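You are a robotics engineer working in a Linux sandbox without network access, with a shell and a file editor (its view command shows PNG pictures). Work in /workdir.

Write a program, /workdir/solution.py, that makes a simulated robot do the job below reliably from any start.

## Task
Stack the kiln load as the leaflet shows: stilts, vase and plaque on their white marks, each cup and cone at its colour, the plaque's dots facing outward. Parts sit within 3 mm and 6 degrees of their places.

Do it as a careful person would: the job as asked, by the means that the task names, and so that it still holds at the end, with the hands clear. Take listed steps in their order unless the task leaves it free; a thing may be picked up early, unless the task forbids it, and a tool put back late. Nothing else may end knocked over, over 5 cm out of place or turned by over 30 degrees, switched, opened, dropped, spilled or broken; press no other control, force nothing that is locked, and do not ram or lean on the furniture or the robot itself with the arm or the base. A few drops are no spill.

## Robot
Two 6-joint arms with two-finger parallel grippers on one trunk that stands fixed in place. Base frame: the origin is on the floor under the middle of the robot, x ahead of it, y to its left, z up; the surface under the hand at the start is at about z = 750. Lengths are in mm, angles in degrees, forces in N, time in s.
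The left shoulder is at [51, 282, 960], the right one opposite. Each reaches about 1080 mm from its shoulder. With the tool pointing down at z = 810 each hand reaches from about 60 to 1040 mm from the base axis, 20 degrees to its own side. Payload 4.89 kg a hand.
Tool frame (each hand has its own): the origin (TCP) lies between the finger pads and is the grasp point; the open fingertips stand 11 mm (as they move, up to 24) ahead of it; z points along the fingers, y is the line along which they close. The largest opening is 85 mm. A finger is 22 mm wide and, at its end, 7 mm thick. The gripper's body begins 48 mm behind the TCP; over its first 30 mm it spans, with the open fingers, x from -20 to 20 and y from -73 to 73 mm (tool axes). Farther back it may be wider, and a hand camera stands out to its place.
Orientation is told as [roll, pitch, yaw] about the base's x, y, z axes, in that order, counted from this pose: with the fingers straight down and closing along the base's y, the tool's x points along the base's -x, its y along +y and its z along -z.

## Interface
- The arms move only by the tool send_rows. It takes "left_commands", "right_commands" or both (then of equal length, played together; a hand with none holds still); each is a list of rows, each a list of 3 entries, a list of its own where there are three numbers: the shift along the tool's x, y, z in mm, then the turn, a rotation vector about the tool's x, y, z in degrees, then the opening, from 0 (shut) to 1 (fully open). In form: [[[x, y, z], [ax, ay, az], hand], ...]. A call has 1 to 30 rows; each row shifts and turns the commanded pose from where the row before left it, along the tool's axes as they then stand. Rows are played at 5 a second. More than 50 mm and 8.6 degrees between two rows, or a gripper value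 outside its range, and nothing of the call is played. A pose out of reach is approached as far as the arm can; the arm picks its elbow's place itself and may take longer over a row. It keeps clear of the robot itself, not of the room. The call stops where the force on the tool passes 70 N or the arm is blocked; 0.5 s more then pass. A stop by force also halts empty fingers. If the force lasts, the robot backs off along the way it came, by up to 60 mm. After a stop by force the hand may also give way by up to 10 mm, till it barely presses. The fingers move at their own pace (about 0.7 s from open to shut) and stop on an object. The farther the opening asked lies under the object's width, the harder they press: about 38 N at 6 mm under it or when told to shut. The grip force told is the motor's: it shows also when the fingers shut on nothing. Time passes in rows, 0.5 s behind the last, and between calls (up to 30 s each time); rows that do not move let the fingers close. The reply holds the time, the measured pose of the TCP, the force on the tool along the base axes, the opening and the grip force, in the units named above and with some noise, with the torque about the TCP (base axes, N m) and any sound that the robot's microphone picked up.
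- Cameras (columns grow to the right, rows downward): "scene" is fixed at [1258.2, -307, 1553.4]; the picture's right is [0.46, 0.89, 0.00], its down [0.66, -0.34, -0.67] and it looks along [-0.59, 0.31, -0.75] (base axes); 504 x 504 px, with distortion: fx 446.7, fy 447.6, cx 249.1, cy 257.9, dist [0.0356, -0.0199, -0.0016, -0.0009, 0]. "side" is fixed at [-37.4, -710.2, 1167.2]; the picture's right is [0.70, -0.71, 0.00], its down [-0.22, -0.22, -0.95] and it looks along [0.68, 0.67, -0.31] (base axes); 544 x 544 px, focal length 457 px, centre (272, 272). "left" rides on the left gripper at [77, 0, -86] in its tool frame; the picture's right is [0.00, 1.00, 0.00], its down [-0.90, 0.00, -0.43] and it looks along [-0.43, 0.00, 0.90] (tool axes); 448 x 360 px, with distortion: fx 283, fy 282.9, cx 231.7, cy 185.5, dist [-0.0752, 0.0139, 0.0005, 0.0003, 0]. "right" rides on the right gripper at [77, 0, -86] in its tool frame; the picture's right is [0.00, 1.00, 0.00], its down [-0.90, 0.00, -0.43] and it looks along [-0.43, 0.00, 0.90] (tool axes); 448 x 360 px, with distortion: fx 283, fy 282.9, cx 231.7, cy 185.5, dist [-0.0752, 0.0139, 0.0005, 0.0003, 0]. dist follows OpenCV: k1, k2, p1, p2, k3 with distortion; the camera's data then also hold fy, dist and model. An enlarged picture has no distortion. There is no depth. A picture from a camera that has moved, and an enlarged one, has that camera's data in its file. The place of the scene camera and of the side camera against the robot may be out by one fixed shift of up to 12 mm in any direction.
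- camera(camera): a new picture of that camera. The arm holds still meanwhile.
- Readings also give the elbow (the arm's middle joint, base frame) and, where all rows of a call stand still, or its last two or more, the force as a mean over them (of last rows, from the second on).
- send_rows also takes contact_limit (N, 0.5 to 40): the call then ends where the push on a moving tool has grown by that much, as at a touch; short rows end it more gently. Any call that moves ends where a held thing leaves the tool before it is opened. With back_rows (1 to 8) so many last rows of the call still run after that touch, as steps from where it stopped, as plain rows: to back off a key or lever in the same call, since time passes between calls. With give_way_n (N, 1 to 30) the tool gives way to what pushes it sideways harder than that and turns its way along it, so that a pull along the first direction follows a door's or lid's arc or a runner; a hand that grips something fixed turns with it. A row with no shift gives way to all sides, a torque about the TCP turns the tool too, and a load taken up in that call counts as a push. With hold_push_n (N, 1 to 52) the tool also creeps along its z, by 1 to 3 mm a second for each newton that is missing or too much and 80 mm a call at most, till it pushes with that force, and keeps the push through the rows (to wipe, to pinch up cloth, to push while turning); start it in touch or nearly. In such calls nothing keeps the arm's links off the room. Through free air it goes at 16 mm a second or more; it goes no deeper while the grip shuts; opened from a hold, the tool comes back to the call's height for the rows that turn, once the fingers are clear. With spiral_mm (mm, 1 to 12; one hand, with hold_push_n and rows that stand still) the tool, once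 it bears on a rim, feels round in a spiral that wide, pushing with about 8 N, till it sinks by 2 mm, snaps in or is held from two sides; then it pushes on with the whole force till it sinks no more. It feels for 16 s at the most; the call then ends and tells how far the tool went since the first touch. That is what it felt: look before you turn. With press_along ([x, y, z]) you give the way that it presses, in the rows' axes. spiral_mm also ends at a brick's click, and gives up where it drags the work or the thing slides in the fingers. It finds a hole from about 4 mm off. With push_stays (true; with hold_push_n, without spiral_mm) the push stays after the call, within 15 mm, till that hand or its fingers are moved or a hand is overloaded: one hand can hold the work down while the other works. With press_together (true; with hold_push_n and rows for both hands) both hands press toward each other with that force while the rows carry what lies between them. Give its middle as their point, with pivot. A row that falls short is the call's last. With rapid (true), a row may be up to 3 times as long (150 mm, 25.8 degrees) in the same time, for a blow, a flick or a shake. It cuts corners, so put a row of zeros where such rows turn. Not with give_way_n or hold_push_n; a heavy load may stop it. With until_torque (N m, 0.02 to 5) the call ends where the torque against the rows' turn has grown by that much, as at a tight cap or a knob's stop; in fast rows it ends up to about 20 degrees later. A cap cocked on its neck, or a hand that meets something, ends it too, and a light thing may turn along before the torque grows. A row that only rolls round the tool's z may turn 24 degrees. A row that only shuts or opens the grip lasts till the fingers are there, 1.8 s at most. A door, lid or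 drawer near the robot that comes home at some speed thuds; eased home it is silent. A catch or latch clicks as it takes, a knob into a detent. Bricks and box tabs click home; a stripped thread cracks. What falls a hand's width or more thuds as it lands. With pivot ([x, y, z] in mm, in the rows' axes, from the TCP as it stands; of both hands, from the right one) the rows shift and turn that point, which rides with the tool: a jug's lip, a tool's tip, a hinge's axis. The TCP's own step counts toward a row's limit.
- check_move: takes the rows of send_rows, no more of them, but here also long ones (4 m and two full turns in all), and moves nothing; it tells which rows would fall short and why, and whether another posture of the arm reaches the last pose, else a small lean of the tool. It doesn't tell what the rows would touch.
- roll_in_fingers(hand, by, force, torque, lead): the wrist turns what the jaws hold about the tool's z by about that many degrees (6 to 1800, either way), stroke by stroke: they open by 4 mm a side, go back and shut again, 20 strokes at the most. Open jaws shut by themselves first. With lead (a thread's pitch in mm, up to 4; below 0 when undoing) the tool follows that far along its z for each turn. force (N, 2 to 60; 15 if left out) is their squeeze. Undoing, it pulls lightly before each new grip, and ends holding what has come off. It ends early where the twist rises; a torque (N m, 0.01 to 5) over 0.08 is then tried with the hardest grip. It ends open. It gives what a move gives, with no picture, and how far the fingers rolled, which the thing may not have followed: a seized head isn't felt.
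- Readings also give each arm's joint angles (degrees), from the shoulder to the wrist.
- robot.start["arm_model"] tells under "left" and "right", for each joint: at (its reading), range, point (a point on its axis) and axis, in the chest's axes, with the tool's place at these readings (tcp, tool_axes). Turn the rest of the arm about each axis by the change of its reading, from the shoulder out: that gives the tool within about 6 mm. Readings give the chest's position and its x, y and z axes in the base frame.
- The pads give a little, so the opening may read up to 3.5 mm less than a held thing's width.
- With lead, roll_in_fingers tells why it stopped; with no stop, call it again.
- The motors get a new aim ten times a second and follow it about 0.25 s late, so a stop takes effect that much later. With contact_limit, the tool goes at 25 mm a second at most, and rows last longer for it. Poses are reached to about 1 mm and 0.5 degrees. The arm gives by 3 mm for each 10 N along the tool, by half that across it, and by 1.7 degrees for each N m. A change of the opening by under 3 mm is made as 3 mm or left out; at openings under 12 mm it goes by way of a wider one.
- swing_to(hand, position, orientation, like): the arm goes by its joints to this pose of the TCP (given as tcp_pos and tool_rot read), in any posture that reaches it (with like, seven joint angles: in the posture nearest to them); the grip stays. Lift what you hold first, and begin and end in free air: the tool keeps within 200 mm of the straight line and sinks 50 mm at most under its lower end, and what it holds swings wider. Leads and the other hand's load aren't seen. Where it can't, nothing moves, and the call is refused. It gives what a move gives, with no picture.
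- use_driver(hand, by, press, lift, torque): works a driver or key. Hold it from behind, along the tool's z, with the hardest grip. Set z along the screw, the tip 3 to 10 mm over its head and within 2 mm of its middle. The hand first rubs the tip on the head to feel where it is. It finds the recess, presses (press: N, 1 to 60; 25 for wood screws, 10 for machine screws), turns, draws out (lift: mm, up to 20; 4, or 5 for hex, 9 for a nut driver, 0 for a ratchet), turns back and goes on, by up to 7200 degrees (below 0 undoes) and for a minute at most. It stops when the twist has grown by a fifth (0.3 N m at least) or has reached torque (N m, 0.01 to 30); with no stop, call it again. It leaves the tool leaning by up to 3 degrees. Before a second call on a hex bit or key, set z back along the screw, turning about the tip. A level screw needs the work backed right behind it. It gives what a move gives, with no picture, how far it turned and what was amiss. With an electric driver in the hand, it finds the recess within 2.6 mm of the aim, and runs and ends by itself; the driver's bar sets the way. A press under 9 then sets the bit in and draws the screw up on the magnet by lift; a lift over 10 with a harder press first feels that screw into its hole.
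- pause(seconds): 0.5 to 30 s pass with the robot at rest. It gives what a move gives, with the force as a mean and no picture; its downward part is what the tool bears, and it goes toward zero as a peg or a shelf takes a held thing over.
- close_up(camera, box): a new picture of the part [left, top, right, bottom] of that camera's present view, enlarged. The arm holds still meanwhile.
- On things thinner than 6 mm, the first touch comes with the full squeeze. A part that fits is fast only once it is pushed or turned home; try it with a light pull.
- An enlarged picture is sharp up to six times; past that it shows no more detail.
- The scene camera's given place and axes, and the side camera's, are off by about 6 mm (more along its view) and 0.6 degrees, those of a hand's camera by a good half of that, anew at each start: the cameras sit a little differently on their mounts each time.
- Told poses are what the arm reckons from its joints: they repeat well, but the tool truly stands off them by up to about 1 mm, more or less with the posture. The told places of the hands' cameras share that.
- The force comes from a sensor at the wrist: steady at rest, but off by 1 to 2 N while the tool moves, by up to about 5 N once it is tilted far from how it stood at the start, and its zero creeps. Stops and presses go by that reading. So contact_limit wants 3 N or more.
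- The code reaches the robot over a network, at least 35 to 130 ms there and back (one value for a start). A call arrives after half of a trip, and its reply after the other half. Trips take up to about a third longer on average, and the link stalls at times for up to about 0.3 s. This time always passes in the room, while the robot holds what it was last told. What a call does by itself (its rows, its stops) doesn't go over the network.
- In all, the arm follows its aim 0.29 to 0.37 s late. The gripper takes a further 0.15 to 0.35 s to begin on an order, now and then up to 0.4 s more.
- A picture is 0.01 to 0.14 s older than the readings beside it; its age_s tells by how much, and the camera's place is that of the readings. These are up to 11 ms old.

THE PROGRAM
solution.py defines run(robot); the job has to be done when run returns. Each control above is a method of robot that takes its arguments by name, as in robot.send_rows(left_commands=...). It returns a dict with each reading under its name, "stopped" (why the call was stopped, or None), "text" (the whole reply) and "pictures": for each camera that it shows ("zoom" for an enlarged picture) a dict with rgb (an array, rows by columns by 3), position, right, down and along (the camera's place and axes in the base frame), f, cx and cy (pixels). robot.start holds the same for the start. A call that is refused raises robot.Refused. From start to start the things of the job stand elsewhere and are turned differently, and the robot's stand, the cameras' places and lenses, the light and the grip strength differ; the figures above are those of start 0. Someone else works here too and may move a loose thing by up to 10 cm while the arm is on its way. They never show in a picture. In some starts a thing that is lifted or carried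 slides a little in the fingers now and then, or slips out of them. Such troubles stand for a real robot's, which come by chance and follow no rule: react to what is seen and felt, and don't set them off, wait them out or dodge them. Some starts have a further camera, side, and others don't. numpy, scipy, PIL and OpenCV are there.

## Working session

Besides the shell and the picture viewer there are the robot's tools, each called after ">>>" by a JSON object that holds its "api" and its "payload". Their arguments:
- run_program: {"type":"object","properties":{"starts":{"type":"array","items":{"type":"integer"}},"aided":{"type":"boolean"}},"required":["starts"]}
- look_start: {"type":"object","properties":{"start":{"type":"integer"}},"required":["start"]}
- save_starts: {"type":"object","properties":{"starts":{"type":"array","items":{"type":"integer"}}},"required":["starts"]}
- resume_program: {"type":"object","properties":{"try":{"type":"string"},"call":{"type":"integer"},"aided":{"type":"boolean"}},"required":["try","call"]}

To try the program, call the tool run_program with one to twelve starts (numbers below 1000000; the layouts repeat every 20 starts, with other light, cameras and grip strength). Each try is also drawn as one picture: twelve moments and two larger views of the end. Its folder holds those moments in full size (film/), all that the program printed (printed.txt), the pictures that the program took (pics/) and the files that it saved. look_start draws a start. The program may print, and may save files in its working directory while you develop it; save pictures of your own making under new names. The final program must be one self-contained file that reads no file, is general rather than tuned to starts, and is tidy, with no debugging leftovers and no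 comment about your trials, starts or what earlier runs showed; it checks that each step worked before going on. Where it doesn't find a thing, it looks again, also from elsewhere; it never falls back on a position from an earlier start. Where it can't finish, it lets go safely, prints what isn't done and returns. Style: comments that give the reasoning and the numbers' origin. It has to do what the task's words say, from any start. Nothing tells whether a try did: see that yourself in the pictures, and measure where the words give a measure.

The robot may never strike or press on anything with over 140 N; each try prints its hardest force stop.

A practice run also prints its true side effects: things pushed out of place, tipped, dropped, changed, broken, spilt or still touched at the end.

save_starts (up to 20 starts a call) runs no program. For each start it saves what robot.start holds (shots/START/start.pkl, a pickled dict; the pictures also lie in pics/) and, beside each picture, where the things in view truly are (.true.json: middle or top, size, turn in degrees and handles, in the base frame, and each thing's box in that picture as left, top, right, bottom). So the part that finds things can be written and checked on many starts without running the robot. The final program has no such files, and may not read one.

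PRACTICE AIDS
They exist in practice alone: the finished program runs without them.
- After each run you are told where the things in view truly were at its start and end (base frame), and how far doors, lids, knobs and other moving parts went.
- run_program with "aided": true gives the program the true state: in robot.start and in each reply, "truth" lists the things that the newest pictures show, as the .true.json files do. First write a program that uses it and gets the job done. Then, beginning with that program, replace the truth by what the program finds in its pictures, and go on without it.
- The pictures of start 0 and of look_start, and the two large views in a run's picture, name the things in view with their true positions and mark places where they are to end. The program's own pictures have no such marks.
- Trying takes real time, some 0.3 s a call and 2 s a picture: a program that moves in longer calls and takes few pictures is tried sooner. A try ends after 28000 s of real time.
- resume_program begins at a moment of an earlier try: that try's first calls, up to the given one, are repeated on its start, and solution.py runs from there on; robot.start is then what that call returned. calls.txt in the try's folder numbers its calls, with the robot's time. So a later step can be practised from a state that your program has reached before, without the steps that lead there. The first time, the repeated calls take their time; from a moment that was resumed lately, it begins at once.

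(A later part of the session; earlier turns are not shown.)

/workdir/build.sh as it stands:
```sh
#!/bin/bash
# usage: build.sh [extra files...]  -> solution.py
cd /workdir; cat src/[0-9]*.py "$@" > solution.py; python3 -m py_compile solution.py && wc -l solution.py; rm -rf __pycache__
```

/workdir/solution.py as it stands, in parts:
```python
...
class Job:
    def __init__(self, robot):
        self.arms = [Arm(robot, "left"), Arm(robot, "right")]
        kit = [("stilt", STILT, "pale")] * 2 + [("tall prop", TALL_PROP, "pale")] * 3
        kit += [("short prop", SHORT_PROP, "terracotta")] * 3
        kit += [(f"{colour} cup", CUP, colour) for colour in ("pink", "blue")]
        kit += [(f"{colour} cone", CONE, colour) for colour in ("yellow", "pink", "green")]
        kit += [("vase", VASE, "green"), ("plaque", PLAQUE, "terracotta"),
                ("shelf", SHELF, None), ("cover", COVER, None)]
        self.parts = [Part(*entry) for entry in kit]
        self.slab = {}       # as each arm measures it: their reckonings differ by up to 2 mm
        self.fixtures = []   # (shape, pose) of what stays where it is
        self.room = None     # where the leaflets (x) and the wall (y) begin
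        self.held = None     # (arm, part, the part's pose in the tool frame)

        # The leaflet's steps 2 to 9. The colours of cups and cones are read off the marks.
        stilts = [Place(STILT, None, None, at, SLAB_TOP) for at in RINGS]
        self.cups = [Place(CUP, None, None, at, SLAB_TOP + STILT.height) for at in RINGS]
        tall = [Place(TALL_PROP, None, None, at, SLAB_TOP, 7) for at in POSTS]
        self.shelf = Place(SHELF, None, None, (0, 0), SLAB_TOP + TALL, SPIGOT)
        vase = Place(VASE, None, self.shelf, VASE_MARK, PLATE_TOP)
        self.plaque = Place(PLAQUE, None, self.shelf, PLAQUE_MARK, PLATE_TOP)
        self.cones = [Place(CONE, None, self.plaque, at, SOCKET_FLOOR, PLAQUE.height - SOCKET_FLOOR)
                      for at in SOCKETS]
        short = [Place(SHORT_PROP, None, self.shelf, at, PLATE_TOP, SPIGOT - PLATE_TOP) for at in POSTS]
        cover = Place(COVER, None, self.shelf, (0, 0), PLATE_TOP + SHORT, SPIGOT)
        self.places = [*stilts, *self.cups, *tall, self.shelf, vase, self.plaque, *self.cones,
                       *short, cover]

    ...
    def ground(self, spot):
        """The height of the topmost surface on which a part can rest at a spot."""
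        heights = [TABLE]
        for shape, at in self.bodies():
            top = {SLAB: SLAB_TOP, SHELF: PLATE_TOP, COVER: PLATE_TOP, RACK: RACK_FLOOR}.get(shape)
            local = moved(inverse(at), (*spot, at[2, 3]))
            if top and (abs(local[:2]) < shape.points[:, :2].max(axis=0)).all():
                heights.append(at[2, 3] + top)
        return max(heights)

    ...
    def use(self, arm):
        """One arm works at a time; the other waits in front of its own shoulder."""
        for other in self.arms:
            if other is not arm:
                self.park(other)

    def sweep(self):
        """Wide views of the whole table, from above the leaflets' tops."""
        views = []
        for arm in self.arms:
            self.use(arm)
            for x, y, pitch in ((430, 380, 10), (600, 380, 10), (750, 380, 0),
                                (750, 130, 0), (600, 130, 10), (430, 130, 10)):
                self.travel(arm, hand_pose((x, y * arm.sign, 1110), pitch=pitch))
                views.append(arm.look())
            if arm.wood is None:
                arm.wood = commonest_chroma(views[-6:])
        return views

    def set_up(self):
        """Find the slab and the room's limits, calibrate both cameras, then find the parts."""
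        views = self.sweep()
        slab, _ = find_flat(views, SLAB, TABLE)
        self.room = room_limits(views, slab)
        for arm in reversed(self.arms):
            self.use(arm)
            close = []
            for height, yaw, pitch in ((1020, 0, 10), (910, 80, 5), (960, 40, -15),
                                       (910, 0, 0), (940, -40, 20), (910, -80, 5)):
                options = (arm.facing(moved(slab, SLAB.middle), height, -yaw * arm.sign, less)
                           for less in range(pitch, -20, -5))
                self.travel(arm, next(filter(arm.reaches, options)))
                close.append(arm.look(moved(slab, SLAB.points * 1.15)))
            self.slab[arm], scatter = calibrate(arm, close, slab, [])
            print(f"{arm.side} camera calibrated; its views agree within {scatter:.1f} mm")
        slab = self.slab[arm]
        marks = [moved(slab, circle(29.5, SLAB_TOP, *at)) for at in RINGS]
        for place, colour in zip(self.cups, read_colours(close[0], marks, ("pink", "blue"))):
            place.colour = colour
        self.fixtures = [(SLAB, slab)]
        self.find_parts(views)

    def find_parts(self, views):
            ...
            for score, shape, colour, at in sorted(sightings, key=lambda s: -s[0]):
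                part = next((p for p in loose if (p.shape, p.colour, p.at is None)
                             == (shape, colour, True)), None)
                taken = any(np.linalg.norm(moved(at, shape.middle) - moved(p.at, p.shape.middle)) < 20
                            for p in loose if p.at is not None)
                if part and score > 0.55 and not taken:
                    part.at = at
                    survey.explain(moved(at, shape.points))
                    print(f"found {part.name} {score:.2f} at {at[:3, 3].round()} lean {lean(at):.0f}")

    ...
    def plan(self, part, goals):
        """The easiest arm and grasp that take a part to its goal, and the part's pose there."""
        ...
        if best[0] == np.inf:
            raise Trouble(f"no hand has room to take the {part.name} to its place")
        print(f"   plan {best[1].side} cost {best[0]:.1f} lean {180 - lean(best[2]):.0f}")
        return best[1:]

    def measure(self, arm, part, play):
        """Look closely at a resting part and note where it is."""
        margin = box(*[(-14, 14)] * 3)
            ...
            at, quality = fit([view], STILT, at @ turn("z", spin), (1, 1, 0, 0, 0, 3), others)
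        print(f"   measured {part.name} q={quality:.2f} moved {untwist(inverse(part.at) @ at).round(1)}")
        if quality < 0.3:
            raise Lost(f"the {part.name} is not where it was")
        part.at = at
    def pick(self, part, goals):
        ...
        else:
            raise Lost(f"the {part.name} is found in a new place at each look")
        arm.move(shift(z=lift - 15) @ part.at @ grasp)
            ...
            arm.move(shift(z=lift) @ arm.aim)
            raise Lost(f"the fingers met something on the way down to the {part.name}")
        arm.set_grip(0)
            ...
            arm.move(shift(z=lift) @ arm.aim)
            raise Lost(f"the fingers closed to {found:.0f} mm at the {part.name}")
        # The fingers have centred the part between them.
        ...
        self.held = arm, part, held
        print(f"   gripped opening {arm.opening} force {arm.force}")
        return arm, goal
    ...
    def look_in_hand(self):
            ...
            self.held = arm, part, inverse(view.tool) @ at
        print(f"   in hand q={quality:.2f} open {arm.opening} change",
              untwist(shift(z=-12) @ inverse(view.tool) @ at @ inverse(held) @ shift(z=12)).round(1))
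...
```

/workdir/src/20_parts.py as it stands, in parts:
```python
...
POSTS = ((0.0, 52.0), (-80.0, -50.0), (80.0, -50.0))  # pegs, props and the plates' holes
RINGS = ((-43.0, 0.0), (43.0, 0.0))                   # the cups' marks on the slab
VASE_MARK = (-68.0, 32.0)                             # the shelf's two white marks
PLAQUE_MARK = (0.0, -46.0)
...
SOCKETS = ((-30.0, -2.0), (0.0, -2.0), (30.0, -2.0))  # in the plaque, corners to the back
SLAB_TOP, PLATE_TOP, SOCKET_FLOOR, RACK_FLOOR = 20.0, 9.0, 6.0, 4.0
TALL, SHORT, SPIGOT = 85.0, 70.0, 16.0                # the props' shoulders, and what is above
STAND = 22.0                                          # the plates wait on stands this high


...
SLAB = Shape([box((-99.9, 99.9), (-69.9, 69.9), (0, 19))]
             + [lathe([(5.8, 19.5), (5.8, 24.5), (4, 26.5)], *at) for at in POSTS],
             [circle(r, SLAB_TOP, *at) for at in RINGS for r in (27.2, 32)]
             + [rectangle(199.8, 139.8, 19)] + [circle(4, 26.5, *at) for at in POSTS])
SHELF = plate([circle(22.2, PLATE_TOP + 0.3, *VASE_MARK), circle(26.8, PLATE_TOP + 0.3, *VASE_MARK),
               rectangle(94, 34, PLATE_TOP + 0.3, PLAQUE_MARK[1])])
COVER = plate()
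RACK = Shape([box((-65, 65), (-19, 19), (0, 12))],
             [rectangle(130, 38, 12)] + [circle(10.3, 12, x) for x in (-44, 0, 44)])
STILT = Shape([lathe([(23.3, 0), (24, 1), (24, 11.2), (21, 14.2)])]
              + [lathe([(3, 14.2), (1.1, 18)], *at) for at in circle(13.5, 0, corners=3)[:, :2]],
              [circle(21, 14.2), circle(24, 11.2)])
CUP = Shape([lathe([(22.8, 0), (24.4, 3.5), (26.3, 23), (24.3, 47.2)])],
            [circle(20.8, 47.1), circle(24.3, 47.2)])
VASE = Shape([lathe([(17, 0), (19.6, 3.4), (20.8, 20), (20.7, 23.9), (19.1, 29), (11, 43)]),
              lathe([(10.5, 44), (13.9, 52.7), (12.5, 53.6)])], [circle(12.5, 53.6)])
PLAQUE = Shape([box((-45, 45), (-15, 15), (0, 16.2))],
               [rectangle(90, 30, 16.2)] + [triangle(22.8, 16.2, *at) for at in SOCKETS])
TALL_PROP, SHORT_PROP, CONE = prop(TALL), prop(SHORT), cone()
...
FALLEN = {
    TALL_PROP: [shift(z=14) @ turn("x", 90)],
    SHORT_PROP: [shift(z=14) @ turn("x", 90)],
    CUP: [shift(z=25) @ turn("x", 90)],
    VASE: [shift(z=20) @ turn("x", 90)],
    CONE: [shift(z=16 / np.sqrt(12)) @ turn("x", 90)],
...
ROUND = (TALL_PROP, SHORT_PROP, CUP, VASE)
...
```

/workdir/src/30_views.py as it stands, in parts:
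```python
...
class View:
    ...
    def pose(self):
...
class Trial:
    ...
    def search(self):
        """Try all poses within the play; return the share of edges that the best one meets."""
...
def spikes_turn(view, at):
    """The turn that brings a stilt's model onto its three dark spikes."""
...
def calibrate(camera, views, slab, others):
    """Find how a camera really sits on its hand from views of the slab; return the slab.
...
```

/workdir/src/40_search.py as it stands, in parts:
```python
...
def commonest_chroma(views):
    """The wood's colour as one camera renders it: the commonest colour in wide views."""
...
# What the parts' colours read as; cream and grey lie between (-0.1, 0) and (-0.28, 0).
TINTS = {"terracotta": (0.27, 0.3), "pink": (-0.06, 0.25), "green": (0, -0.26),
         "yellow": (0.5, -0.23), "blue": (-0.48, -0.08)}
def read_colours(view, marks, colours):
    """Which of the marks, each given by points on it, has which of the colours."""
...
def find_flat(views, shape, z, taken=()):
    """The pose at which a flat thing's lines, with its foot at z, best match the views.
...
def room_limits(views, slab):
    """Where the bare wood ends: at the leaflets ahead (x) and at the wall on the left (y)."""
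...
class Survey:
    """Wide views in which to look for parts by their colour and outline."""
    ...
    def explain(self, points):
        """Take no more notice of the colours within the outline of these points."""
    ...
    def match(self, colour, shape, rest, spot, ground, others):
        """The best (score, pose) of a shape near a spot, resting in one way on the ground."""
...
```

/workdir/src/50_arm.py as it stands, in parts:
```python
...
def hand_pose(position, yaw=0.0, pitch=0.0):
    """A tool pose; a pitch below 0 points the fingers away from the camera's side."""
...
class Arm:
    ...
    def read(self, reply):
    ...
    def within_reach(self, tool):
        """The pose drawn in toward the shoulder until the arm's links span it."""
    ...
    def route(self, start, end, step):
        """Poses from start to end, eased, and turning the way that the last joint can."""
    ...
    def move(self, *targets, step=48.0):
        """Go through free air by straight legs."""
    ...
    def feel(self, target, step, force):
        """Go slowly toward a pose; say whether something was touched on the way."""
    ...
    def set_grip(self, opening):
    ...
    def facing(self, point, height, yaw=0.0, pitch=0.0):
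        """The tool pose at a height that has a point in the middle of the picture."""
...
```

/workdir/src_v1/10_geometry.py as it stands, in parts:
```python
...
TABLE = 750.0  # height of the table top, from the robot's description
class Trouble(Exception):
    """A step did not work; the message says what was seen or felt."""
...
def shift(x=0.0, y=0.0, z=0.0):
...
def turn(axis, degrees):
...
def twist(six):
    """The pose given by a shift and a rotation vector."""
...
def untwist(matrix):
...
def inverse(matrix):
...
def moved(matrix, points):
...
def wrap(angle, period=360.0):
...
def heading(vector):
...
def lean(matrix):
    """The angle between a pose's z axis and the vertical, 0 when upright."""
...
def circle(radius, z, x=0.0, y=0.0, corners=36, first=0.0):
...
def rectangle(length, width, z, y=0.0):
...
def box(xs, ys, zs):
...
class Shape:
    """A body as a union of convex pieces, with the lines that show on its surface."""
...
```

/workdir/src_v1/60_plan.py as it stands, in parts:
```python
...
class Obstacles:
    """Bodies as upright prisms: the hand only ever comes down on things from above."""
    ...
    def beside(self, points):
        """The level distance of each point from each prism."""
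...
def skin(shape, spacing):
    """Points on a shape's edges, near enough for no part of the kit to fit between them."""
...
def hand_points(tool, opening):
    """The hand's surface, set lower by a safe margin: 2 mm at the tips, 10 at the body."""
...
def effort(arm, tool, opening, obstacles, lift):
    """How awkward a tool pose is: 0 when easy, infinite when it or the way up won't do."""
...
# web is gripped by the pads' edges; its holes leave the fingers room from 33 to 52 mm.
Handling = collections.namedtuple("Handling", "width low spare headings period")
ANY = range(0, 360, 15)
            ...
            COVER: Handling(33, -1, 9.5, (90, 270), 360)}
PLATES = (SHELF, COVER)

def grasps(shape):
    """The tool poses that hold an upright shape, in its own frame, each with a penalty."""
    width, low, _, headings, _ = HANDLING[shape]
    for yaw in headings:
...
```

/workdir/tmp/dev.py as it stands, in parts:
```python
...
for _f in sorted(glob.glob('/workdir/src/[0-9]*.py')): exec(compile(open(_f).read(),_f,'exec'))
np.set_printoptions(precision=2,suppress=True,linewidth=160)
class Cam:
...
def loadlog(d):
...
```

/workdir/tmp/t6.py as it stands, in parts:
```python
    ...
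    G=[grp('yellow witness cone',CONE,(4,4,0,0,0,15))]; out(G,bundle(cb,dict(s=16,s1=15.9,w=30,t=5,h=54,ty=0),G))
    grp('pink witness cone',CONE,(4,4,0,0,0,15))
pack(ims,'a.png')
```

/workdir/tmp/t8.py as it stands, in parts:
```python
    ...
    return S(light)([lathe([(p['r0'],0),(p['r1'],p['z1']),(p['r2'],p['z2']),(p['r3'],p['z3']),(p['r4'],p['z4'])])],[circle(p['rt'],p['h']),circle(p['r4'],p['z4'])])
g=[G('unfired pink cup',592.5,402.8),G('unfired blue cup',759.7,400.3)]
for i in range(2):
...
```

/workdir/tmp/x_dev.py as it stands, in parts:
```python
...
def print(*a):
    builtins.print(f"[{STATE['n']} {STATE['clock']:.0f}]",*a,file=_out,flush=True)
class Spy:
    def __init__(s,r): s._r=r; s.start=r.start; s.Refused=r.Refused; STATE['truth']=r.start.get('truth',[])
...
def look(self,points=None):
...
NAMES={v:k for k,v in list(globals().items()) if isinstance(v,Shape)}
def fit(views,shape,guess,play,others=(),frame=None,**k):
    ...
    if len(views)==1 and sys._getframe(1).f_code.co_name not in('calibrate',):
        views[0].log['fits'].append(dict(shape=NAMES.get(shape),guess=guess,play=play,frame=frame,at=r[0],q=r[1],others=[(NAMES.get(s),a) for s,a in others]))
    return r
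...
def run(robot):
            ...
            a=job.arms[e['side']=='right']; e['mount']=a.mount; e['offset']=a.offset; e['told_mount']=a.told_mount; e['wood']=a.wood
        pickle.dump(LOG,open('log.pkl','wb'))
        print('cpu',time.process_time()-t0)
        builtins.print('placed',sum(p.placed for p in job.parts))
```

```bash
cd /workdir && cat > src/70_job.py <<'E'

# ---------------------------------------------------------------------------------------
# What is where
# ---------------------------------------------------------------------------------------

class Part:
    """A part of the kit: what it looks like, and its pose when last seen."""

    def __init__(self, name, shape, colour=None):
        self.name, self.shape, self.colour, self.at = name, shape, colour, None


class Place:
    """A place in the load, told from the part in another place."""

    def __init__(self, shape, base=None, position=(0, 0), z=0.0, depth=0.0):
        self.shape, self.base, self.offset = shape, base, shift(*position, z)
        self.depth = depth  # how far a peg, spigot or socket rim stands above the seat
        self.colour, self.part = None, None

    def goal(self):
        return self.base.part.at @ self.offset

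    def error(self, at):
        """How far a pose is from this place, in mm and in degrees."""
        off = inverse(self.goal()) @ at
        spin = 0 if self.shape in ROUND else wrap(heading(off[:, 0]), HANDLING[self.shape].period)
        return np.linalg.norm(off[:2, 3]), max(abs(spin), lean(off))


class Table:
    """The parts, the places that the leaflet gives them, and all else that is in the way."""

    def __init__(self):
        kit = [("stilt", STILT, "pale")] * 2 + [("tall prop", TALL_PROP, "pale")] * 3
        kit += [("short prop", SHORT_PROP, "terracotta")] * 3
        kit += [(f"{colour} cup", CUP, colour) for colour in ("pink", "blue")]
        kit += [(f"{colour} cone", CONE, colour) for colour in ("yellow", "pink", "green")]
        kit += [("vase", VASE, "green"), ("plaque", PLAQUE, "terracotta"),
                ("shelf", SHELF), ("cover", COVER)]
        self.parts = [Part(*entry) for entry in kit]
        self.slab, self.rack = Part("slab", SLAB), Part("rack", RACK)
        self.stands = []  # the poses of the plates' stands
        self.room = None  # where the leaflets (x) and the wall (y) begin

        # The leaflet's steps, in its order. The colours are read off the rings and the dots.
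        floor = Place(SLAB)
        floor.part = self.slab
        self.stilts = [Place(STILT, floor, at, SLAB_TOP) for at in RINGS]
        self.cups = [Place(CUP, floor, at, SLAB_TOP + STILT.height) for at in RINGS]
        tall = [Place(TALL_PROP, floor, at, SLAB_TOP, SLAB.height - SLAB_TOP) for at in POSTS]
        self.shelf = Place(SHELF, floor, (0, 0), SLAB_TOP + TALL, SPIGOT)
        vase = Place(VASE, self.shelf, VASE_MARK, PLATE_TOP)
        self.plaque = Place(PLAQUE, self.shelf, PLAQUE_MARK, PLATE_TOP)
        self.cones = [Place(CONE, self.plaque, at, SOCKET_FLOOR, PLAQUE.height - SOCKET_FLOOR)
                      for at in SOCKETS]
        short = [Place(SHORT_PROP, self.shelf, at, PLATE_TOP, SPIGOT - PLATE_TOP) for at in POSTS]
        cover = Place(COVER, self.shelf, (0, 0), PLATE_TOP + SHORT, SPIGOT)
        self.places = [*self.stilts, *self.cups, *tall, self.shelf, vase, self.plaque,
                       *self.cones, *short, cover]

    def loose(self):
        return [part for part in self.parts if all(place.part is not part for place in self.places)]

    def bodies(self, *without):
        return [(part.shape, part.at) for part in (self.slab, self.rack, *self.parts)
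                if part.at is not None and part not in without] + [(STAND, at) for at in self.stands]

    def obstacles(self, without=None):
        ahead, left = self.room
        # The leaflets' tops are 270 mm above the table.
        room = Shape([box((ahead, 2000), (-2000, 2000), (0, TABLE + 275)),
                      box((-500, 2000), (left, 2000), (0, 3000))])
        return Obstacles(self.bodies(without) + [(room, np.eye(4))])

    def ground(self, spot):
        """The height of the topmost surface on which a part can rest at a spot."""
        heights = [TABLE]
        for shape, at in self.bodies():
            top = {SLAB: SLAB_TOP, SHELF: PLATE_TOP, COVER: PLATE_TOP, STAND: STAND.height,
                   RACK: RACK_FLOOR}.get(shape)
            local = moved(inverse(at), (*spot, at[2, 3]))
            if top and (abs(local[:2]) < shape.points[:, :2].max(axis=0)).all():
                heights.append(at[2, 3] + top)
        return max(heights)

    def free_spots(self, part):
        """A few spots in front of the slab with much room around them, the best first."""
        x, y = self.slab.at[:2, 3]
        spots = np.array(list(itertools.product(np.arange(x - 330, x, 20),
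                                                np.arange(y - 400, y + 400, 20), [TABLE])))
        room = self.obstacles(part).beside(spots).min(axis=1)
        merit = np.minimum(room, 100) - np.linalg.norm(spots[:, :2] - (520, 0), axis=1) / 20
        merit[room < 40] = -np.inf
        best = []
        while len(best) < 4 and merit.max() > -np.inf:
            best.append(spots[merit.argmax()])
            merit[np.linalg.norm(spots - best[-1], axis=1) < 120] = -np.inf
        return [shift(*spot) for spot in best]

    def find_parts(self, views):
        """Find every part that is not in its place."""
        loose = self.loose()
        for part in (*loose, self.rack):
            part.at = None
        for part in (*(p for p in loose if p.shape in PLATES), self.rack):
            z = TABLE + (0 if part is self.rack else STAND.height)
            at, _ = find_flat(views, part.shape, z, [at for shape, at in self.bodies()
                                                     if shape in (SLAB, *PLATES)])
            part.at, _ = fit(views, part.shape, at, (4, 4, 0, 0, 0, 4))
        self.stands = self.stands or [part.at for part in loose if part.shape in PLATES]
        self.stands = [shift(z=TABLE - at[2, 3]) @ at for at in self.stands]
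        survey = Survey(views)
        for shape, at in self.bodies(self.rack):
            survey.explain(moved(at, rectangle(156, 70, SLAB_TOP) if shape is SLAB else shape.points))
        for rests in ("upright", "fallen"):
            sightings = []
            for shape, colour in dict.fromkeys((p.shape, p.colour) for p in loose if p.at is None):
                for rest in [np.eye(4)] if rests == "upright" else FALLEN[shape]:
                    height = 0.75 * np.ptp(moved(rest, shape.points)[:, 2])
                    spots = [spot for spot in survey.spots(colour, TABLE + height)
                             if spot[0] < self.room[0] - 5 and spot[1] < self.room[1] - 10]
                    for spot in spots[:20 if rests == "upright" else 6]:
                        score, at = survey.match(colour, shape, rest, spot, self.ground(spot),
                                                 self.bodies())
                        sightings.append((score, shape, colour, at))
            for score, shape, colour, at in sorted(sightings, key=lambda s: -s[0]):
                part = next((p for p in loose if (p.shape, p.colour, p.at is None)
                             == (shape, colour, True)), None)
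                taken = any(np.linalg.norm(moved(at, shape.middle) - moved(p.at, p.shape.middle)) < 20
                            for p in loose if p.at is not None)
                if part and score > 0.55 and not taken:
                    part.at = at
                    survey.explain(moved(at, shape.points))
                    debug(f"found {part.name} {score:.2f} at {at[:3, 3].round()} lean {lean(at):.0f}")


# ---------------------------------------------------------------------------------------
# The job
# ---------------------------------------------------------------------------------------

Hold = collections.namedtuple("Hold", "arm part at")  # `at` is the part's pose in the tool frame


def around(shape, at, margin):
    """Points that frame a body with a margin."""
    return (moved(at, skin(shape, 12))[:, None] + box(*[(-margin, margin)] * 3)).reshape(-1, 3)


class Job:
    def __init__(self, robot):
        self.arms = [Arm(robot, "left"), Arm(robot, "right")]
        self.table = Table()
        self.hold = None

    # ---- moving ----

    def overhead(self, arm, target):
        """The way up, and across to above a pose, that clears everything near it."""
        top = max(arm.aim[2, 3], target[2, 3])
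        ends = [shift(z=top - tool[2, 3]) @ tool for tool in (arm.aim, target)]
        rise = max(0, TABLE + 150 - top)
        if self.table.room:
            carried = self.hold if self.hold and self.hold.arm is arm else None
            obstacles, rise = self.table.obstacles(self.hold and self.hold.part), 0
            for tool in arm.route(*ends, 30):
                points = hand_points(tool, max(arm.grip, arm.opening))
                if carried:  # it may slide down by about a pad's length without falling
                    points = np.vstack([points, moved(shift(z=-20) @ tool @ carried.at,
                                                      skin(carried.part.shape, 10))])
                rise = max(rise, min(obstacles.rise(points, 25) + 15, 300))
        return [arm.within_reach(shift(z=rise) @ tool) for tool in ends]

    def travel(self, arm, target):
        arm.move(*self.overhead(arm, target), target)

    def park(self, arm):
        home = hand_pose((430, 380 * arm.sign, 1110), pitch=10)
        if not np.allclose(arm.aim, home, atol=2):
            self.travel(arm, home)

    def use(self, arm):
        """One arm works at a time; the other waits in front of its own shoulder."""
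        for other in self.arms:
            if other is not arm:
                self.park(other)

    # ---- looking ----

    def sweep(self):
        """Wide views of the whole table, from above the leaflets' tops."""
        views = []
        for arm in self.arms:
            self.use(arm)
            for x, y, pitch in ((430, 380, 10), (600, 380, 10), (750, 380, 0),
                                (750, 130, 0), (600, 130, 10), (430, 130, 10)):
                self.travel(arm, hand_pose((x, y * arm.sign, 1110), pitch=pitch))
                views.append(arm.look())
            if arm.wood is None:
                arm.wood = commonest_chroma(views[-6:])
        return views

    def circle_around(self, arm, shape, at, stations):
        """Enlarged views of a body from several (height above its foot, yaw, pitch)."""
        self.use(arm)
        views = []
        for height, yaw, pitch in stations:
            options = [arm.facing(moved(at, shape.middle), at[2, 3] + height, -yaw * arm.sign, less)
                       for less in range(pitch, -40, -5)]
            self.travel(arm, next(filter(arm.reaches, options), arm.within_reach(options[0])))
            views.append(arm.look(around(shape, at, 8)))
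        return views

    def set_up(self):
        """Find the slab and the room's limits, calibrate both cameras, then find the parts."""
        table, views = self.table, self.sweep()
        slab, _ = find_flat(views, SLAB, TABLE)
        table.room = room_limits(views, slab)
        table.slab.at = slab
        seen = []
        for arm in reversed(self.arms):
            close = self.circle_around(arm, SLAB, slab, (
                (270, 0, 10), (160, 80, 5), (210, 40, -15), (160, 0, 0), (190, -40, 20), (160, -80, 5)))
            at, scatter = calibrate(arm, close, slab, [])
            debug(f"{arm.side} camera calibrated; its views agree within {scatter:.1f} mm")
            seen.append(at)
        # The arms' reckonings differ by up to 2 mm; both are shifted to agree on the slab.
        slab = seen[0] @ twist(untwist(inverse(seen[0]) @ seen[1]) / 2)
        slab[2, 3] = TABLE
        for arm, at in zip(reversed(self.arms), seen):
            arm.offset = shift(*(slab - at)[:3, 3])
            arm.aim = arm.offset @ arm.aim
        table.slab.at = slab
        marks = [moved(slab, circle(29.5, SLAB_TOP, *at)) for at in RINGS]
        for place, colour in zip(table.cups, read_colours(close[0], marks, ("pink", "blue"))):
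            place.colour = colour
        table.find_parts(views)

    def read_dots(self):
        plaque = self.table.plaque.part.at
        arm = self.arms[1]
        self.use(arm)
        self.travel(arm, arm.facing(plaque[:3, 3], plaque[2, 3] + 90, heading(plaque[:3, 1]), -20))
        view = arm.look(around(PLAQUE, plaque, 10))
        dots = [moved(plaque @ shift(x, -15, 7) @ turn("x", 90), circle(2.5, 0)) for x, _ in SOCKETS]
        for place, colour in zip(self.table.cones, read_colours(view, dots, ("yellow", "pink", "green"))):
            place.colour = colour
        debug("dots", [place.colour for place in self.table.cones])

    def measure(self, arm, part):
        """Look closely at a resting part and note where it is."""
        view = arm.look(around(part.shape, part.at, 14))
        others, middle = self.table.bodies(part), shift(*moved(part.at, part.shape.middle))
        # Wide views don't tell how a cone is turned, or the plaque's front from its back.
        upright = lean(part.at) < 5
        turns = {CONE: (0, 15, -15, 30, -30, 45, -45, 60), PLAQUE: (0, 180)}.get(part.shape, [0])
        guesses = [middle @ turn("z", yaw) @ inverse(middle) @ part.at
                   for yaw in (turns if upright else [0])]
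        swivel = 0 if upright and part.shape in ROUND else 4 if part.shape in PLATES else 8
        at, quality = fit([view], part.shape, guesses, (6, 6, 0, 0, 0, swivel), others)
        if part.shape is STILT:
            spin = wrap(heading(spikes_turn(view, at)[:, 0]), 120)
            at, quality = fit([view], STILT, at @ turn("z", spin), (1, 1, 0, 0, 0, 3), others)
        debug(f"   measured {part.name} q={quality:.2f} moved {untwist(inverse(part.at) @ at).round(1)}")
        if quality < 0.45:
            raise Trouble(f"the {part.name} is not where it was")
        part.at = at

    def look_in_hand(self):
        """Measure how the held part lies in the fingers: it may have slid or swung."""
        arm, part, held = self.hold
        if arm.opening < HANDLING[part.shape].width - 6:
            raise Trouble(f"the {part.name} has left the fingers")
        pads, at = arm.tool @ shift(z=12), arm.tool @ held
        view = arm.look(np.vstack([around(part.shape, at, 10), around(part.shape, shift(z=-20) @ at, 5)]))
        guesses = [shift(z=-slide) @ pads @ turn("y", swing) @ inverse(pads) @ at
                   for slide in range(0, 31, 6) for swing in (0, -8, 8, -16, 16)]
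        at, quality = fit([view], part.shape, guesses,
                          (3, 1, 3.5, 0.5, 4.5, 0 if part.shape in ROUND else 2), frame=pads)
        debug(f"   in hand q={quality:.2f} open {arm.opening} change",
              untwist(inverse(pads) @ at @ inverse(held) @ shift(z=12)).round(1))
        if quality < 0.45:
            raise Trouble(f"the {part.name} lies askew in the fingers")
        self.hold = Hold(arm, part, inverse(view.tool) @ at)

    def sight(self, place):
        """Where a place is, as the carrying hand's camera shows its base from here."""
        arm, part, held = self.hold
        base = place.base.part
        if part.shape not in PLATES:  # a plate hides all that is under it
            view = arm.look(around(base.shape, base.at, 8))
            others = self.table.bodies(part, base) + [(part.shape, view.tool @ held)]
            at, quality = fit([view], base.shape, base.at, (3, 3, 0, 0, 0, 2), others)
            debug(f"   base q={quality:.2f} moved {untwist(inverse(base.at) @ at).round(1)}")
            if quality < 0.45:
                raise Trouble(f"the {base.name} is not where it was")
            return at @ place.offset
        return place.goal()

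    def inspect(self):
        """Check all placed parts that lie open to view; what has shifted counts as loose."""
        table = self.table
        floor = table.shelf.part or table.slab
        places = [place for place in table.places if place.part and place.part.at[2, 3] >= floor.at[2, 3]]
        for stilt, cup in zip(table.stilts, table.cups):
            if cup in places:
                places.remove(stilt)
        if not places:
            return
        load = Shape([box((-100, 100), (-70, 70), (0, 90))])
        views = self.circle_around(self.arms[1], load, floor.at, ((200, 0, -10), (200, 70, 0), (200, -70, 0)))
        for place in places:
            part = place.part
            at, quality = fit(views, part.shape, part.at, (4, 4, 0, 0, 0, 0 if part.shape in ROUND else 5),
                              table.bodies(part))
            off, spin = place.error(at)
            debug(f"   inspected {part.name} q={quality:.2f} off {off:.1f} spin {spin:.1f}")
            part.at = at
            if quality < 0.4:
                part.at = place.part = None
            elif part.shape not in PLATES and (off > 2.2 or spin > 4.5):
                place.part = None

    # ---- handling ----

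    def plan(self, part, goals):
        """The easiest arm and grasp that take a part to one of some poses, and that pose."""
        handling, obstacles = HANDLING[part.shape], self.table.obstacles(part)
        best = (np.inf,)
        for arm in self.arms:
            known = {}
            for grasp, penalty in grasps(part.shape):
                tool = part.at @ grasp
                cost = penalty + np.linalg.norm(untwist(inverse(arm.aim) @ tool)[3:]) / 120
                if cost < best[0]:
                    cost += effort(arm, tool, handling.width + handling.spare, obstacles, 110)
                for goal in goals if cost < best[0] else ():
                    key = tuple((goal @ grasp * (50, 50, 50, 1)).round().ravel())
                    if key not in known:
                        known[key] = effort(arm, goal @ grasp, handling.width + 9, obstacles, 60)
                    if cost + known[key] < best[0]:
                        best = cost + known[key], arm, grasp, goal
        if best[0] < np.inf:
            debug(f"   plan {best[1].side} cost {best[0]:.1f} lean {180 - lean(best[2]):.0f}")
        return best[1:]

    def pick(self, part, goals):
        """Take a part in hand; return the goal chosen for it, or None if none can be reached."""
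        handling = HANDLING[part.shape]
        lift = shift(z=handling.lift)
        for _ in range(4):
            plan = self.plan(part, goals)
            if not plan:
                return None
            arm, grasp, goal = plan
            self.use(arm)
            arm.grip = handling.width + handling.spare
            self.travel(arm, lift @ part.at @ grasp)
            self.measure(arm, part)
            off = untwist(inverse(arm.aim) @ lift @ part.at @ grasp)
            if np.linalg.norm(off[:3]) < 4 and np.linalg.norm(off[3:]) < 5:
                break
        else:
            raise Trouble(f"the {part.name} is found in a new place at each look")
        arm.move(shift(z=-15) @ lift @ part.at @ grasp)
        if arm.feel(part.at @ grasp, 5, 5):
            raise Trouble(f"the fingers met something on the way down to the {part.name}")
        arm.set_grip(0)
        if abs(arm.opening - handling.width) > 4:
            found = arm.opening
            arm.set_grip(handling.width + handling.spare)
            raise Trouble(f"the fingers closed to {found:.0f} mm at the {part.name}")
        # The fingers have centred the part between them.
        held = inverse(arm.tool) @ part.at
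        held[1, 3] = inverse(grasp)[1, 3]
        self.hold = Hold(arm, part, held)
        debug(f"   gripped opening {arm.opening} force {arm.force}")
        return goal

    def lower(self, goal, place=None):
        """Carry the held part to a pose and set it down there, by sight and by touch."""
        arm, part, _ = self.hold
        depth = place.depth if place else 0
        spin = inverse(place.goal()) @ goal if place else None
        arm.move(*self.overhead(arm, shift(z=depth + 18) @ goal @ inverse(self.hold.at)))
        self.look_in_hand()
        # A miss leaves the part on a rim; later tries go 1.2 mm to each side of the sighting.
        for nudge in [np.zeros(3)] * 2 + list(circle(1.2, 0, corners=4)):
            arm.feel(shift(z=depth + 18) @ goal @ inverse(self.hold.at), 5, 5)
            self.look_in_hand()
            if place:
                goal = self.sight(place) @ spin
            tool = shift(*nudge) @ goal @ inverse(self.hold.at)
            touched = arm.feel(shift(z=depth + 5) @ tool, 3, 5) or arm.feel(shift(z=-4) @ tool, 1.5, 5)
            self.look_in_hand()
            off = inverse(goal) @ arm.tool @ self.hold.at
            debug(f"   down touched {touched} off {untwist(off).round(1)} force {arm.force}")
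            if touched and abs(off[2, 3]) < 2.5 and np.hypot(*off[:2, 3]) < 2 and lean(off) < 3:
                self.release(goal)
                return
            arm.move(shift(z=max(5, depth + 18 - off[2, 3])) @ arm.aim)
        raise Trouble(f"the {part.name} does not go down onto its seat")

    def release(self, at):
        arm, part, _ = self.hold
        handling = HANDLING[part.shape]
        arm.set_grip(handling.width + max(9, handling.spare if part.shape in PLATES else 0))
        self.hold, part.at = None, at
        arm.move(shift(z=handling.lift) @ arm.aim)
        self.measure(arm, part)

    def fill(self, place):
        """Bring a fitting part to a place."""
        table = self.table
        if place.shape is CONE and place.colour is None:
            self.read_dots()
        parts = [part for part in table.loose() if part.shape is place.shape
                 and place.colour in (None, part.colour) and part.at is not None]
        if not parts:
            raise Trouble("the next part was not found")
        part = min(parts, key=lambda part: np.linalg.norm((part.at - place.goal())[:3, 3]))
        debug(part.name)
        spins = [turn("z", yaw) for yaw in range(0, 360, HANDLING[part.shape].period)]
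        goal = self.pick(part, [place.goal() @ spin for spin in spins])
        if goal is None:
            raise Trouble(f"no hand has room to take the {part.name} to its place")
        self.lower(goal, place)
        off, spin = place.error(part.at)
        debug(f"   rests off {off:.1f} spin {spin:.1f}")
        if part.shape in PLATES or off < 2 and spin < 4:
            place.part = part

    def recover(self):
        if self.hold:
            arm, part, held = self.hold
            if arm.opening > HANDLING[part.shape].width - 6:
                debug("STILL HELD")
                raise SystemError
            self.hold = part.at = None
        for arm in self.arms:
            arm.aim = arm.tool
            if arm.grip == 0:
                arm.set_grip(40)
        self.inspect()
        self.table.find_parts(self.sweep())

    def run(self):
        self.set_up()
        troubles = 0
        while troubles < 4:
            place = next((place for place in self.table.places if not place.part), None)
            if not place:
                break
            try:
                if place.shape in PLATES:
                    self.inspect()
                    if not all(p.part for p in self.table.places[:self.table.places.index(place)]):
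                        troubles += 0.5
                        continue
                self.fill(place)
                troubles += 0 if place.part else 0.5
            except Trouble as trouble:
                print("TROUBLE", trouble)
                troubles += 1
                self.recover()
        for arm in self.arms:
            self.park(arm)


def run(robot):
    Job(robot).run()
E
python3 - <<'E'
def sub(f,a,b,n=1):
    s=open(f).read(); assert a in s,(f,a); open(f,'w').write(s.replace(a,b,n))
f='/workdir/src/20_parts.py'
sub(f,"STAND = 22.0                                          # the plates wait on stands this high\n","")
sub(f,"RACK = Shape(","STAND = Shape([box((-90, 90), (-60, 60), (0, 22))])  # a plate waits on one\nRACK = Shape(")
f='/workdir/src/60_plan.py'
s=open(f).read()
a=s.index('Handling = coll'); b=s.index('PLATES = ')
s=s[:a]+'''Handling = collections.namedtuple("Handling", "width low spare lift headings period")
ANY = range(0, 360, 15)
HANDLING = {STILT: Handling(48, 3.5, 16, 45, ANY, 120),
            CUP: Handling(50, 14, 16, 58, ANY, 15),
            VASE: Handling(40, 6, 16, 70, ANY, 15),
            TALL_PROP: Handling(28, TALL - 29, 16, 70, ANY, 15),
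            SHORT_PROP: Handling(28, SHORT - 29, 16, 70, ANY, 15),
            PLAQUE: Handling(30, 3.5, 14, 45, (0, 180), 360),
            CONE: Handling(14, 13.5, 16, 65, range(0, 360, 60), 120),
            SHELF: Handling(24, -1, 15, 45, (90, 270), 360),
            COVER: Handling(24, -1, 15, 45, (90, 270), 360)}
'''+s[b:]
s=s.replace("width, low, _, headings, _ =","width, low, _, _, headings, _ =")
open(f,'w').write(s)
f='/workdir/tmp/x_dev.py'
sub(f,"class Spy:","debug=print\nclass Spy:")
sub(f,"sum(p.placed for p in job.parts)","17-len(job.table.loose())")
sub(f,"dict(shape=NAMES.get(shape),guess=guess,","dict(shape=NAMES.get(shape),guess=np.reshape(guess,(-1,4,4))[0],")
sub('/workdir/tmp/dev.py',"np.set_printoptions","debug=print\nnp.set_printoptions")
E
./build.sh tmp/x_dev.py; cd tmp; python3 - <<'E'
from dev import *
V,c=loadlog('011_start0')
print([(v.e['n'],v.tag) for v in V[-12:]])
E
```

```text
1411 solution.py
[(249, 'measure'), (251, 'measure'), (256, 'look_in_hand'), (257, 'put'), (262, 'measure'), (265, 'measure'), (270, 'look_in_hand'), (271, 'put'), (276, 'measure'), (279, 'measure'), (284, 'look_in_hand'), (290, 'measure')]
```

View /workdir/runs/011_start1/film.png

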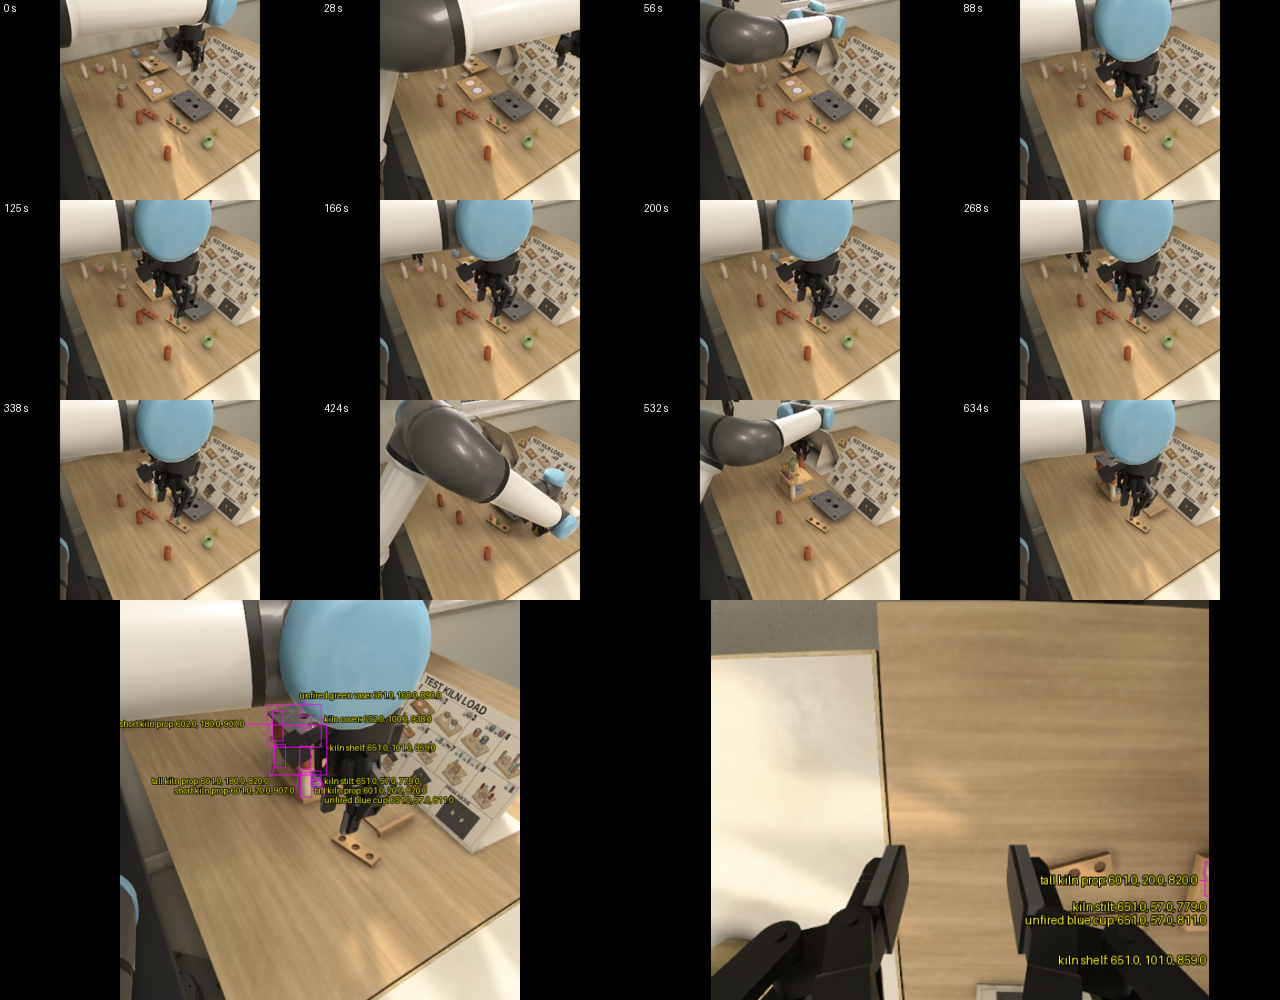

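```bash
cd /workdir && sed -i 's/Handling(24, -1, 15,/Handling(24, -1, 19,/' src/60_plan.py && ./build.sh tmp/x_dev.py && cat > tmp/sum.py <<'E'
# usage: sum.py runno : summary of logs + true end errors
import sys,glob,pickle,re,numpy as np
def check(T):
    tall=[t for t in T if t['name'].startswith('tall')]
    best=None
    for sx in (650,700,750,800):
        for sy in (0,100):
            G={'tall':[(0,52,820.5),(-80,-50,820.5),(80,-50,820.5)],'short':[(0,52,907),(-80,-50,907),(80,-50,907)],'stilt':[(-43,0,779),(43,0,779)],'pink cup':[(-43,0,811)],'blue cup':[(43,0,811)],'shelf':[(0,0,859.5)],'cover':[(0,0,938.5)],'vase':[(-68,32,890)],'plaque':[(0,-46,872)],'yellow':[(-30,-48,897)],'pink wit':[(0,-48,897)]}
            out=[]
            for t in T:
                k=[k for k in G if k in t['name']][0]; c=np.array(t['centre'])
                if 'wit' in t['name']:
                    a=np.radians(t['yaw']+90); c=c-2.33*np.array([np.cos(a),np.sin(a),0])
                e=min(np.linalg.norm(c-(sx+y,sy-x,z)) for x,y,z in G[k])
                per={'stilt':120,'yellow':120,'pink wit':120,'shelf':360,'cover':360,'plaque':360}.get(k)
                a=abs((t['yaw']+90+per/2)%per-per/2) if per else 0
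                out.append((e,max(a,t['tilt']),k))
            s=sum(min(o[0],30) for o in out)
            if best is None or s<best[0]: best=s,out
    out=best[1]; w=max(out); v=max(out,key=lambda o:o[1])
    bad=[f"{k}:{e:.0f}mm/{a:.0f}" for e,a,k in out if e>3 or a>6]
    return f"worst {w[2]} {w[0]:.1f}mm, {v[2]} {v[1]:.0f}deg "+('OK' if not bad else f'BAD({len(bad)}) '+' '.join(bad[:5]))
for d in sorted(glob.glob(f'/workdir/runs/{sys.argv[1]}_start*'),key=lambda d:int(d.split('start')[-1])):
    L=open(d+'/log.txt').read().splitlines()
    try: T=pickle.load(open(d+'/end.pkl','rb'))
    except Exception: T=[]
    print('==',d.split('/')[-1],L[-1],check(T) if T else '')
    name=''
    for i,l in enumerate(L):
        m=re.match(r'\[\d+ \d+\] (stilt|\w+ cup|\w+ prop|shelf|vase|plaque|\w+ cone|cover)$',l)
        if m: name=m.group(1)
        show=any(k in l for k in ('TROUBLE','REPLY','stop:','Error','STILL','NOTE'))
        v=re.search(r'\[([-\d\. e]+)\]',l[8:].split(']',1)[-1]) if ('in hand' in l or 'down t' in l) else None
        if v:
            v=np.abs(np.array(v.group(1).split(),float))
            if 'in hand' in l and (v[:3].max()>2.6 or v[3:].max()>3.5): show=True
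            if 'down t' in l and (v[2]>2 or v[:2].max()>1.5 or v[3:5].max()>3): show=True
        q=re.search(r'q=([\d\.]+)',l)
        if q and float(q.group(1))<0.55: show=True
        o=re.search(r'(rests|inspected.*) off ([\d\.]+) spin ([\d\.]+)',l)
        if o and (float(o.group(2))>1.7 or float(o.group(3))>3.5): show=True
        if show: print('  ',name,'|',re.sub(' +',' ',l)[:int(sys.argv[2]) if len(sys.argv)>2 else 150])
E
sed -i "s|        pickle.dump(LOG,open('log.pkl','wb'))|        pickle.dump(LOG,open('log.pkl','wb')); pickle.dump(STATE['truth'],open('end.pkl','wb'))|" tmp/x_dev.py; ./build.sh tmp/x_dev.py
```

```text
1411 solution.py
1411 solution.py
```

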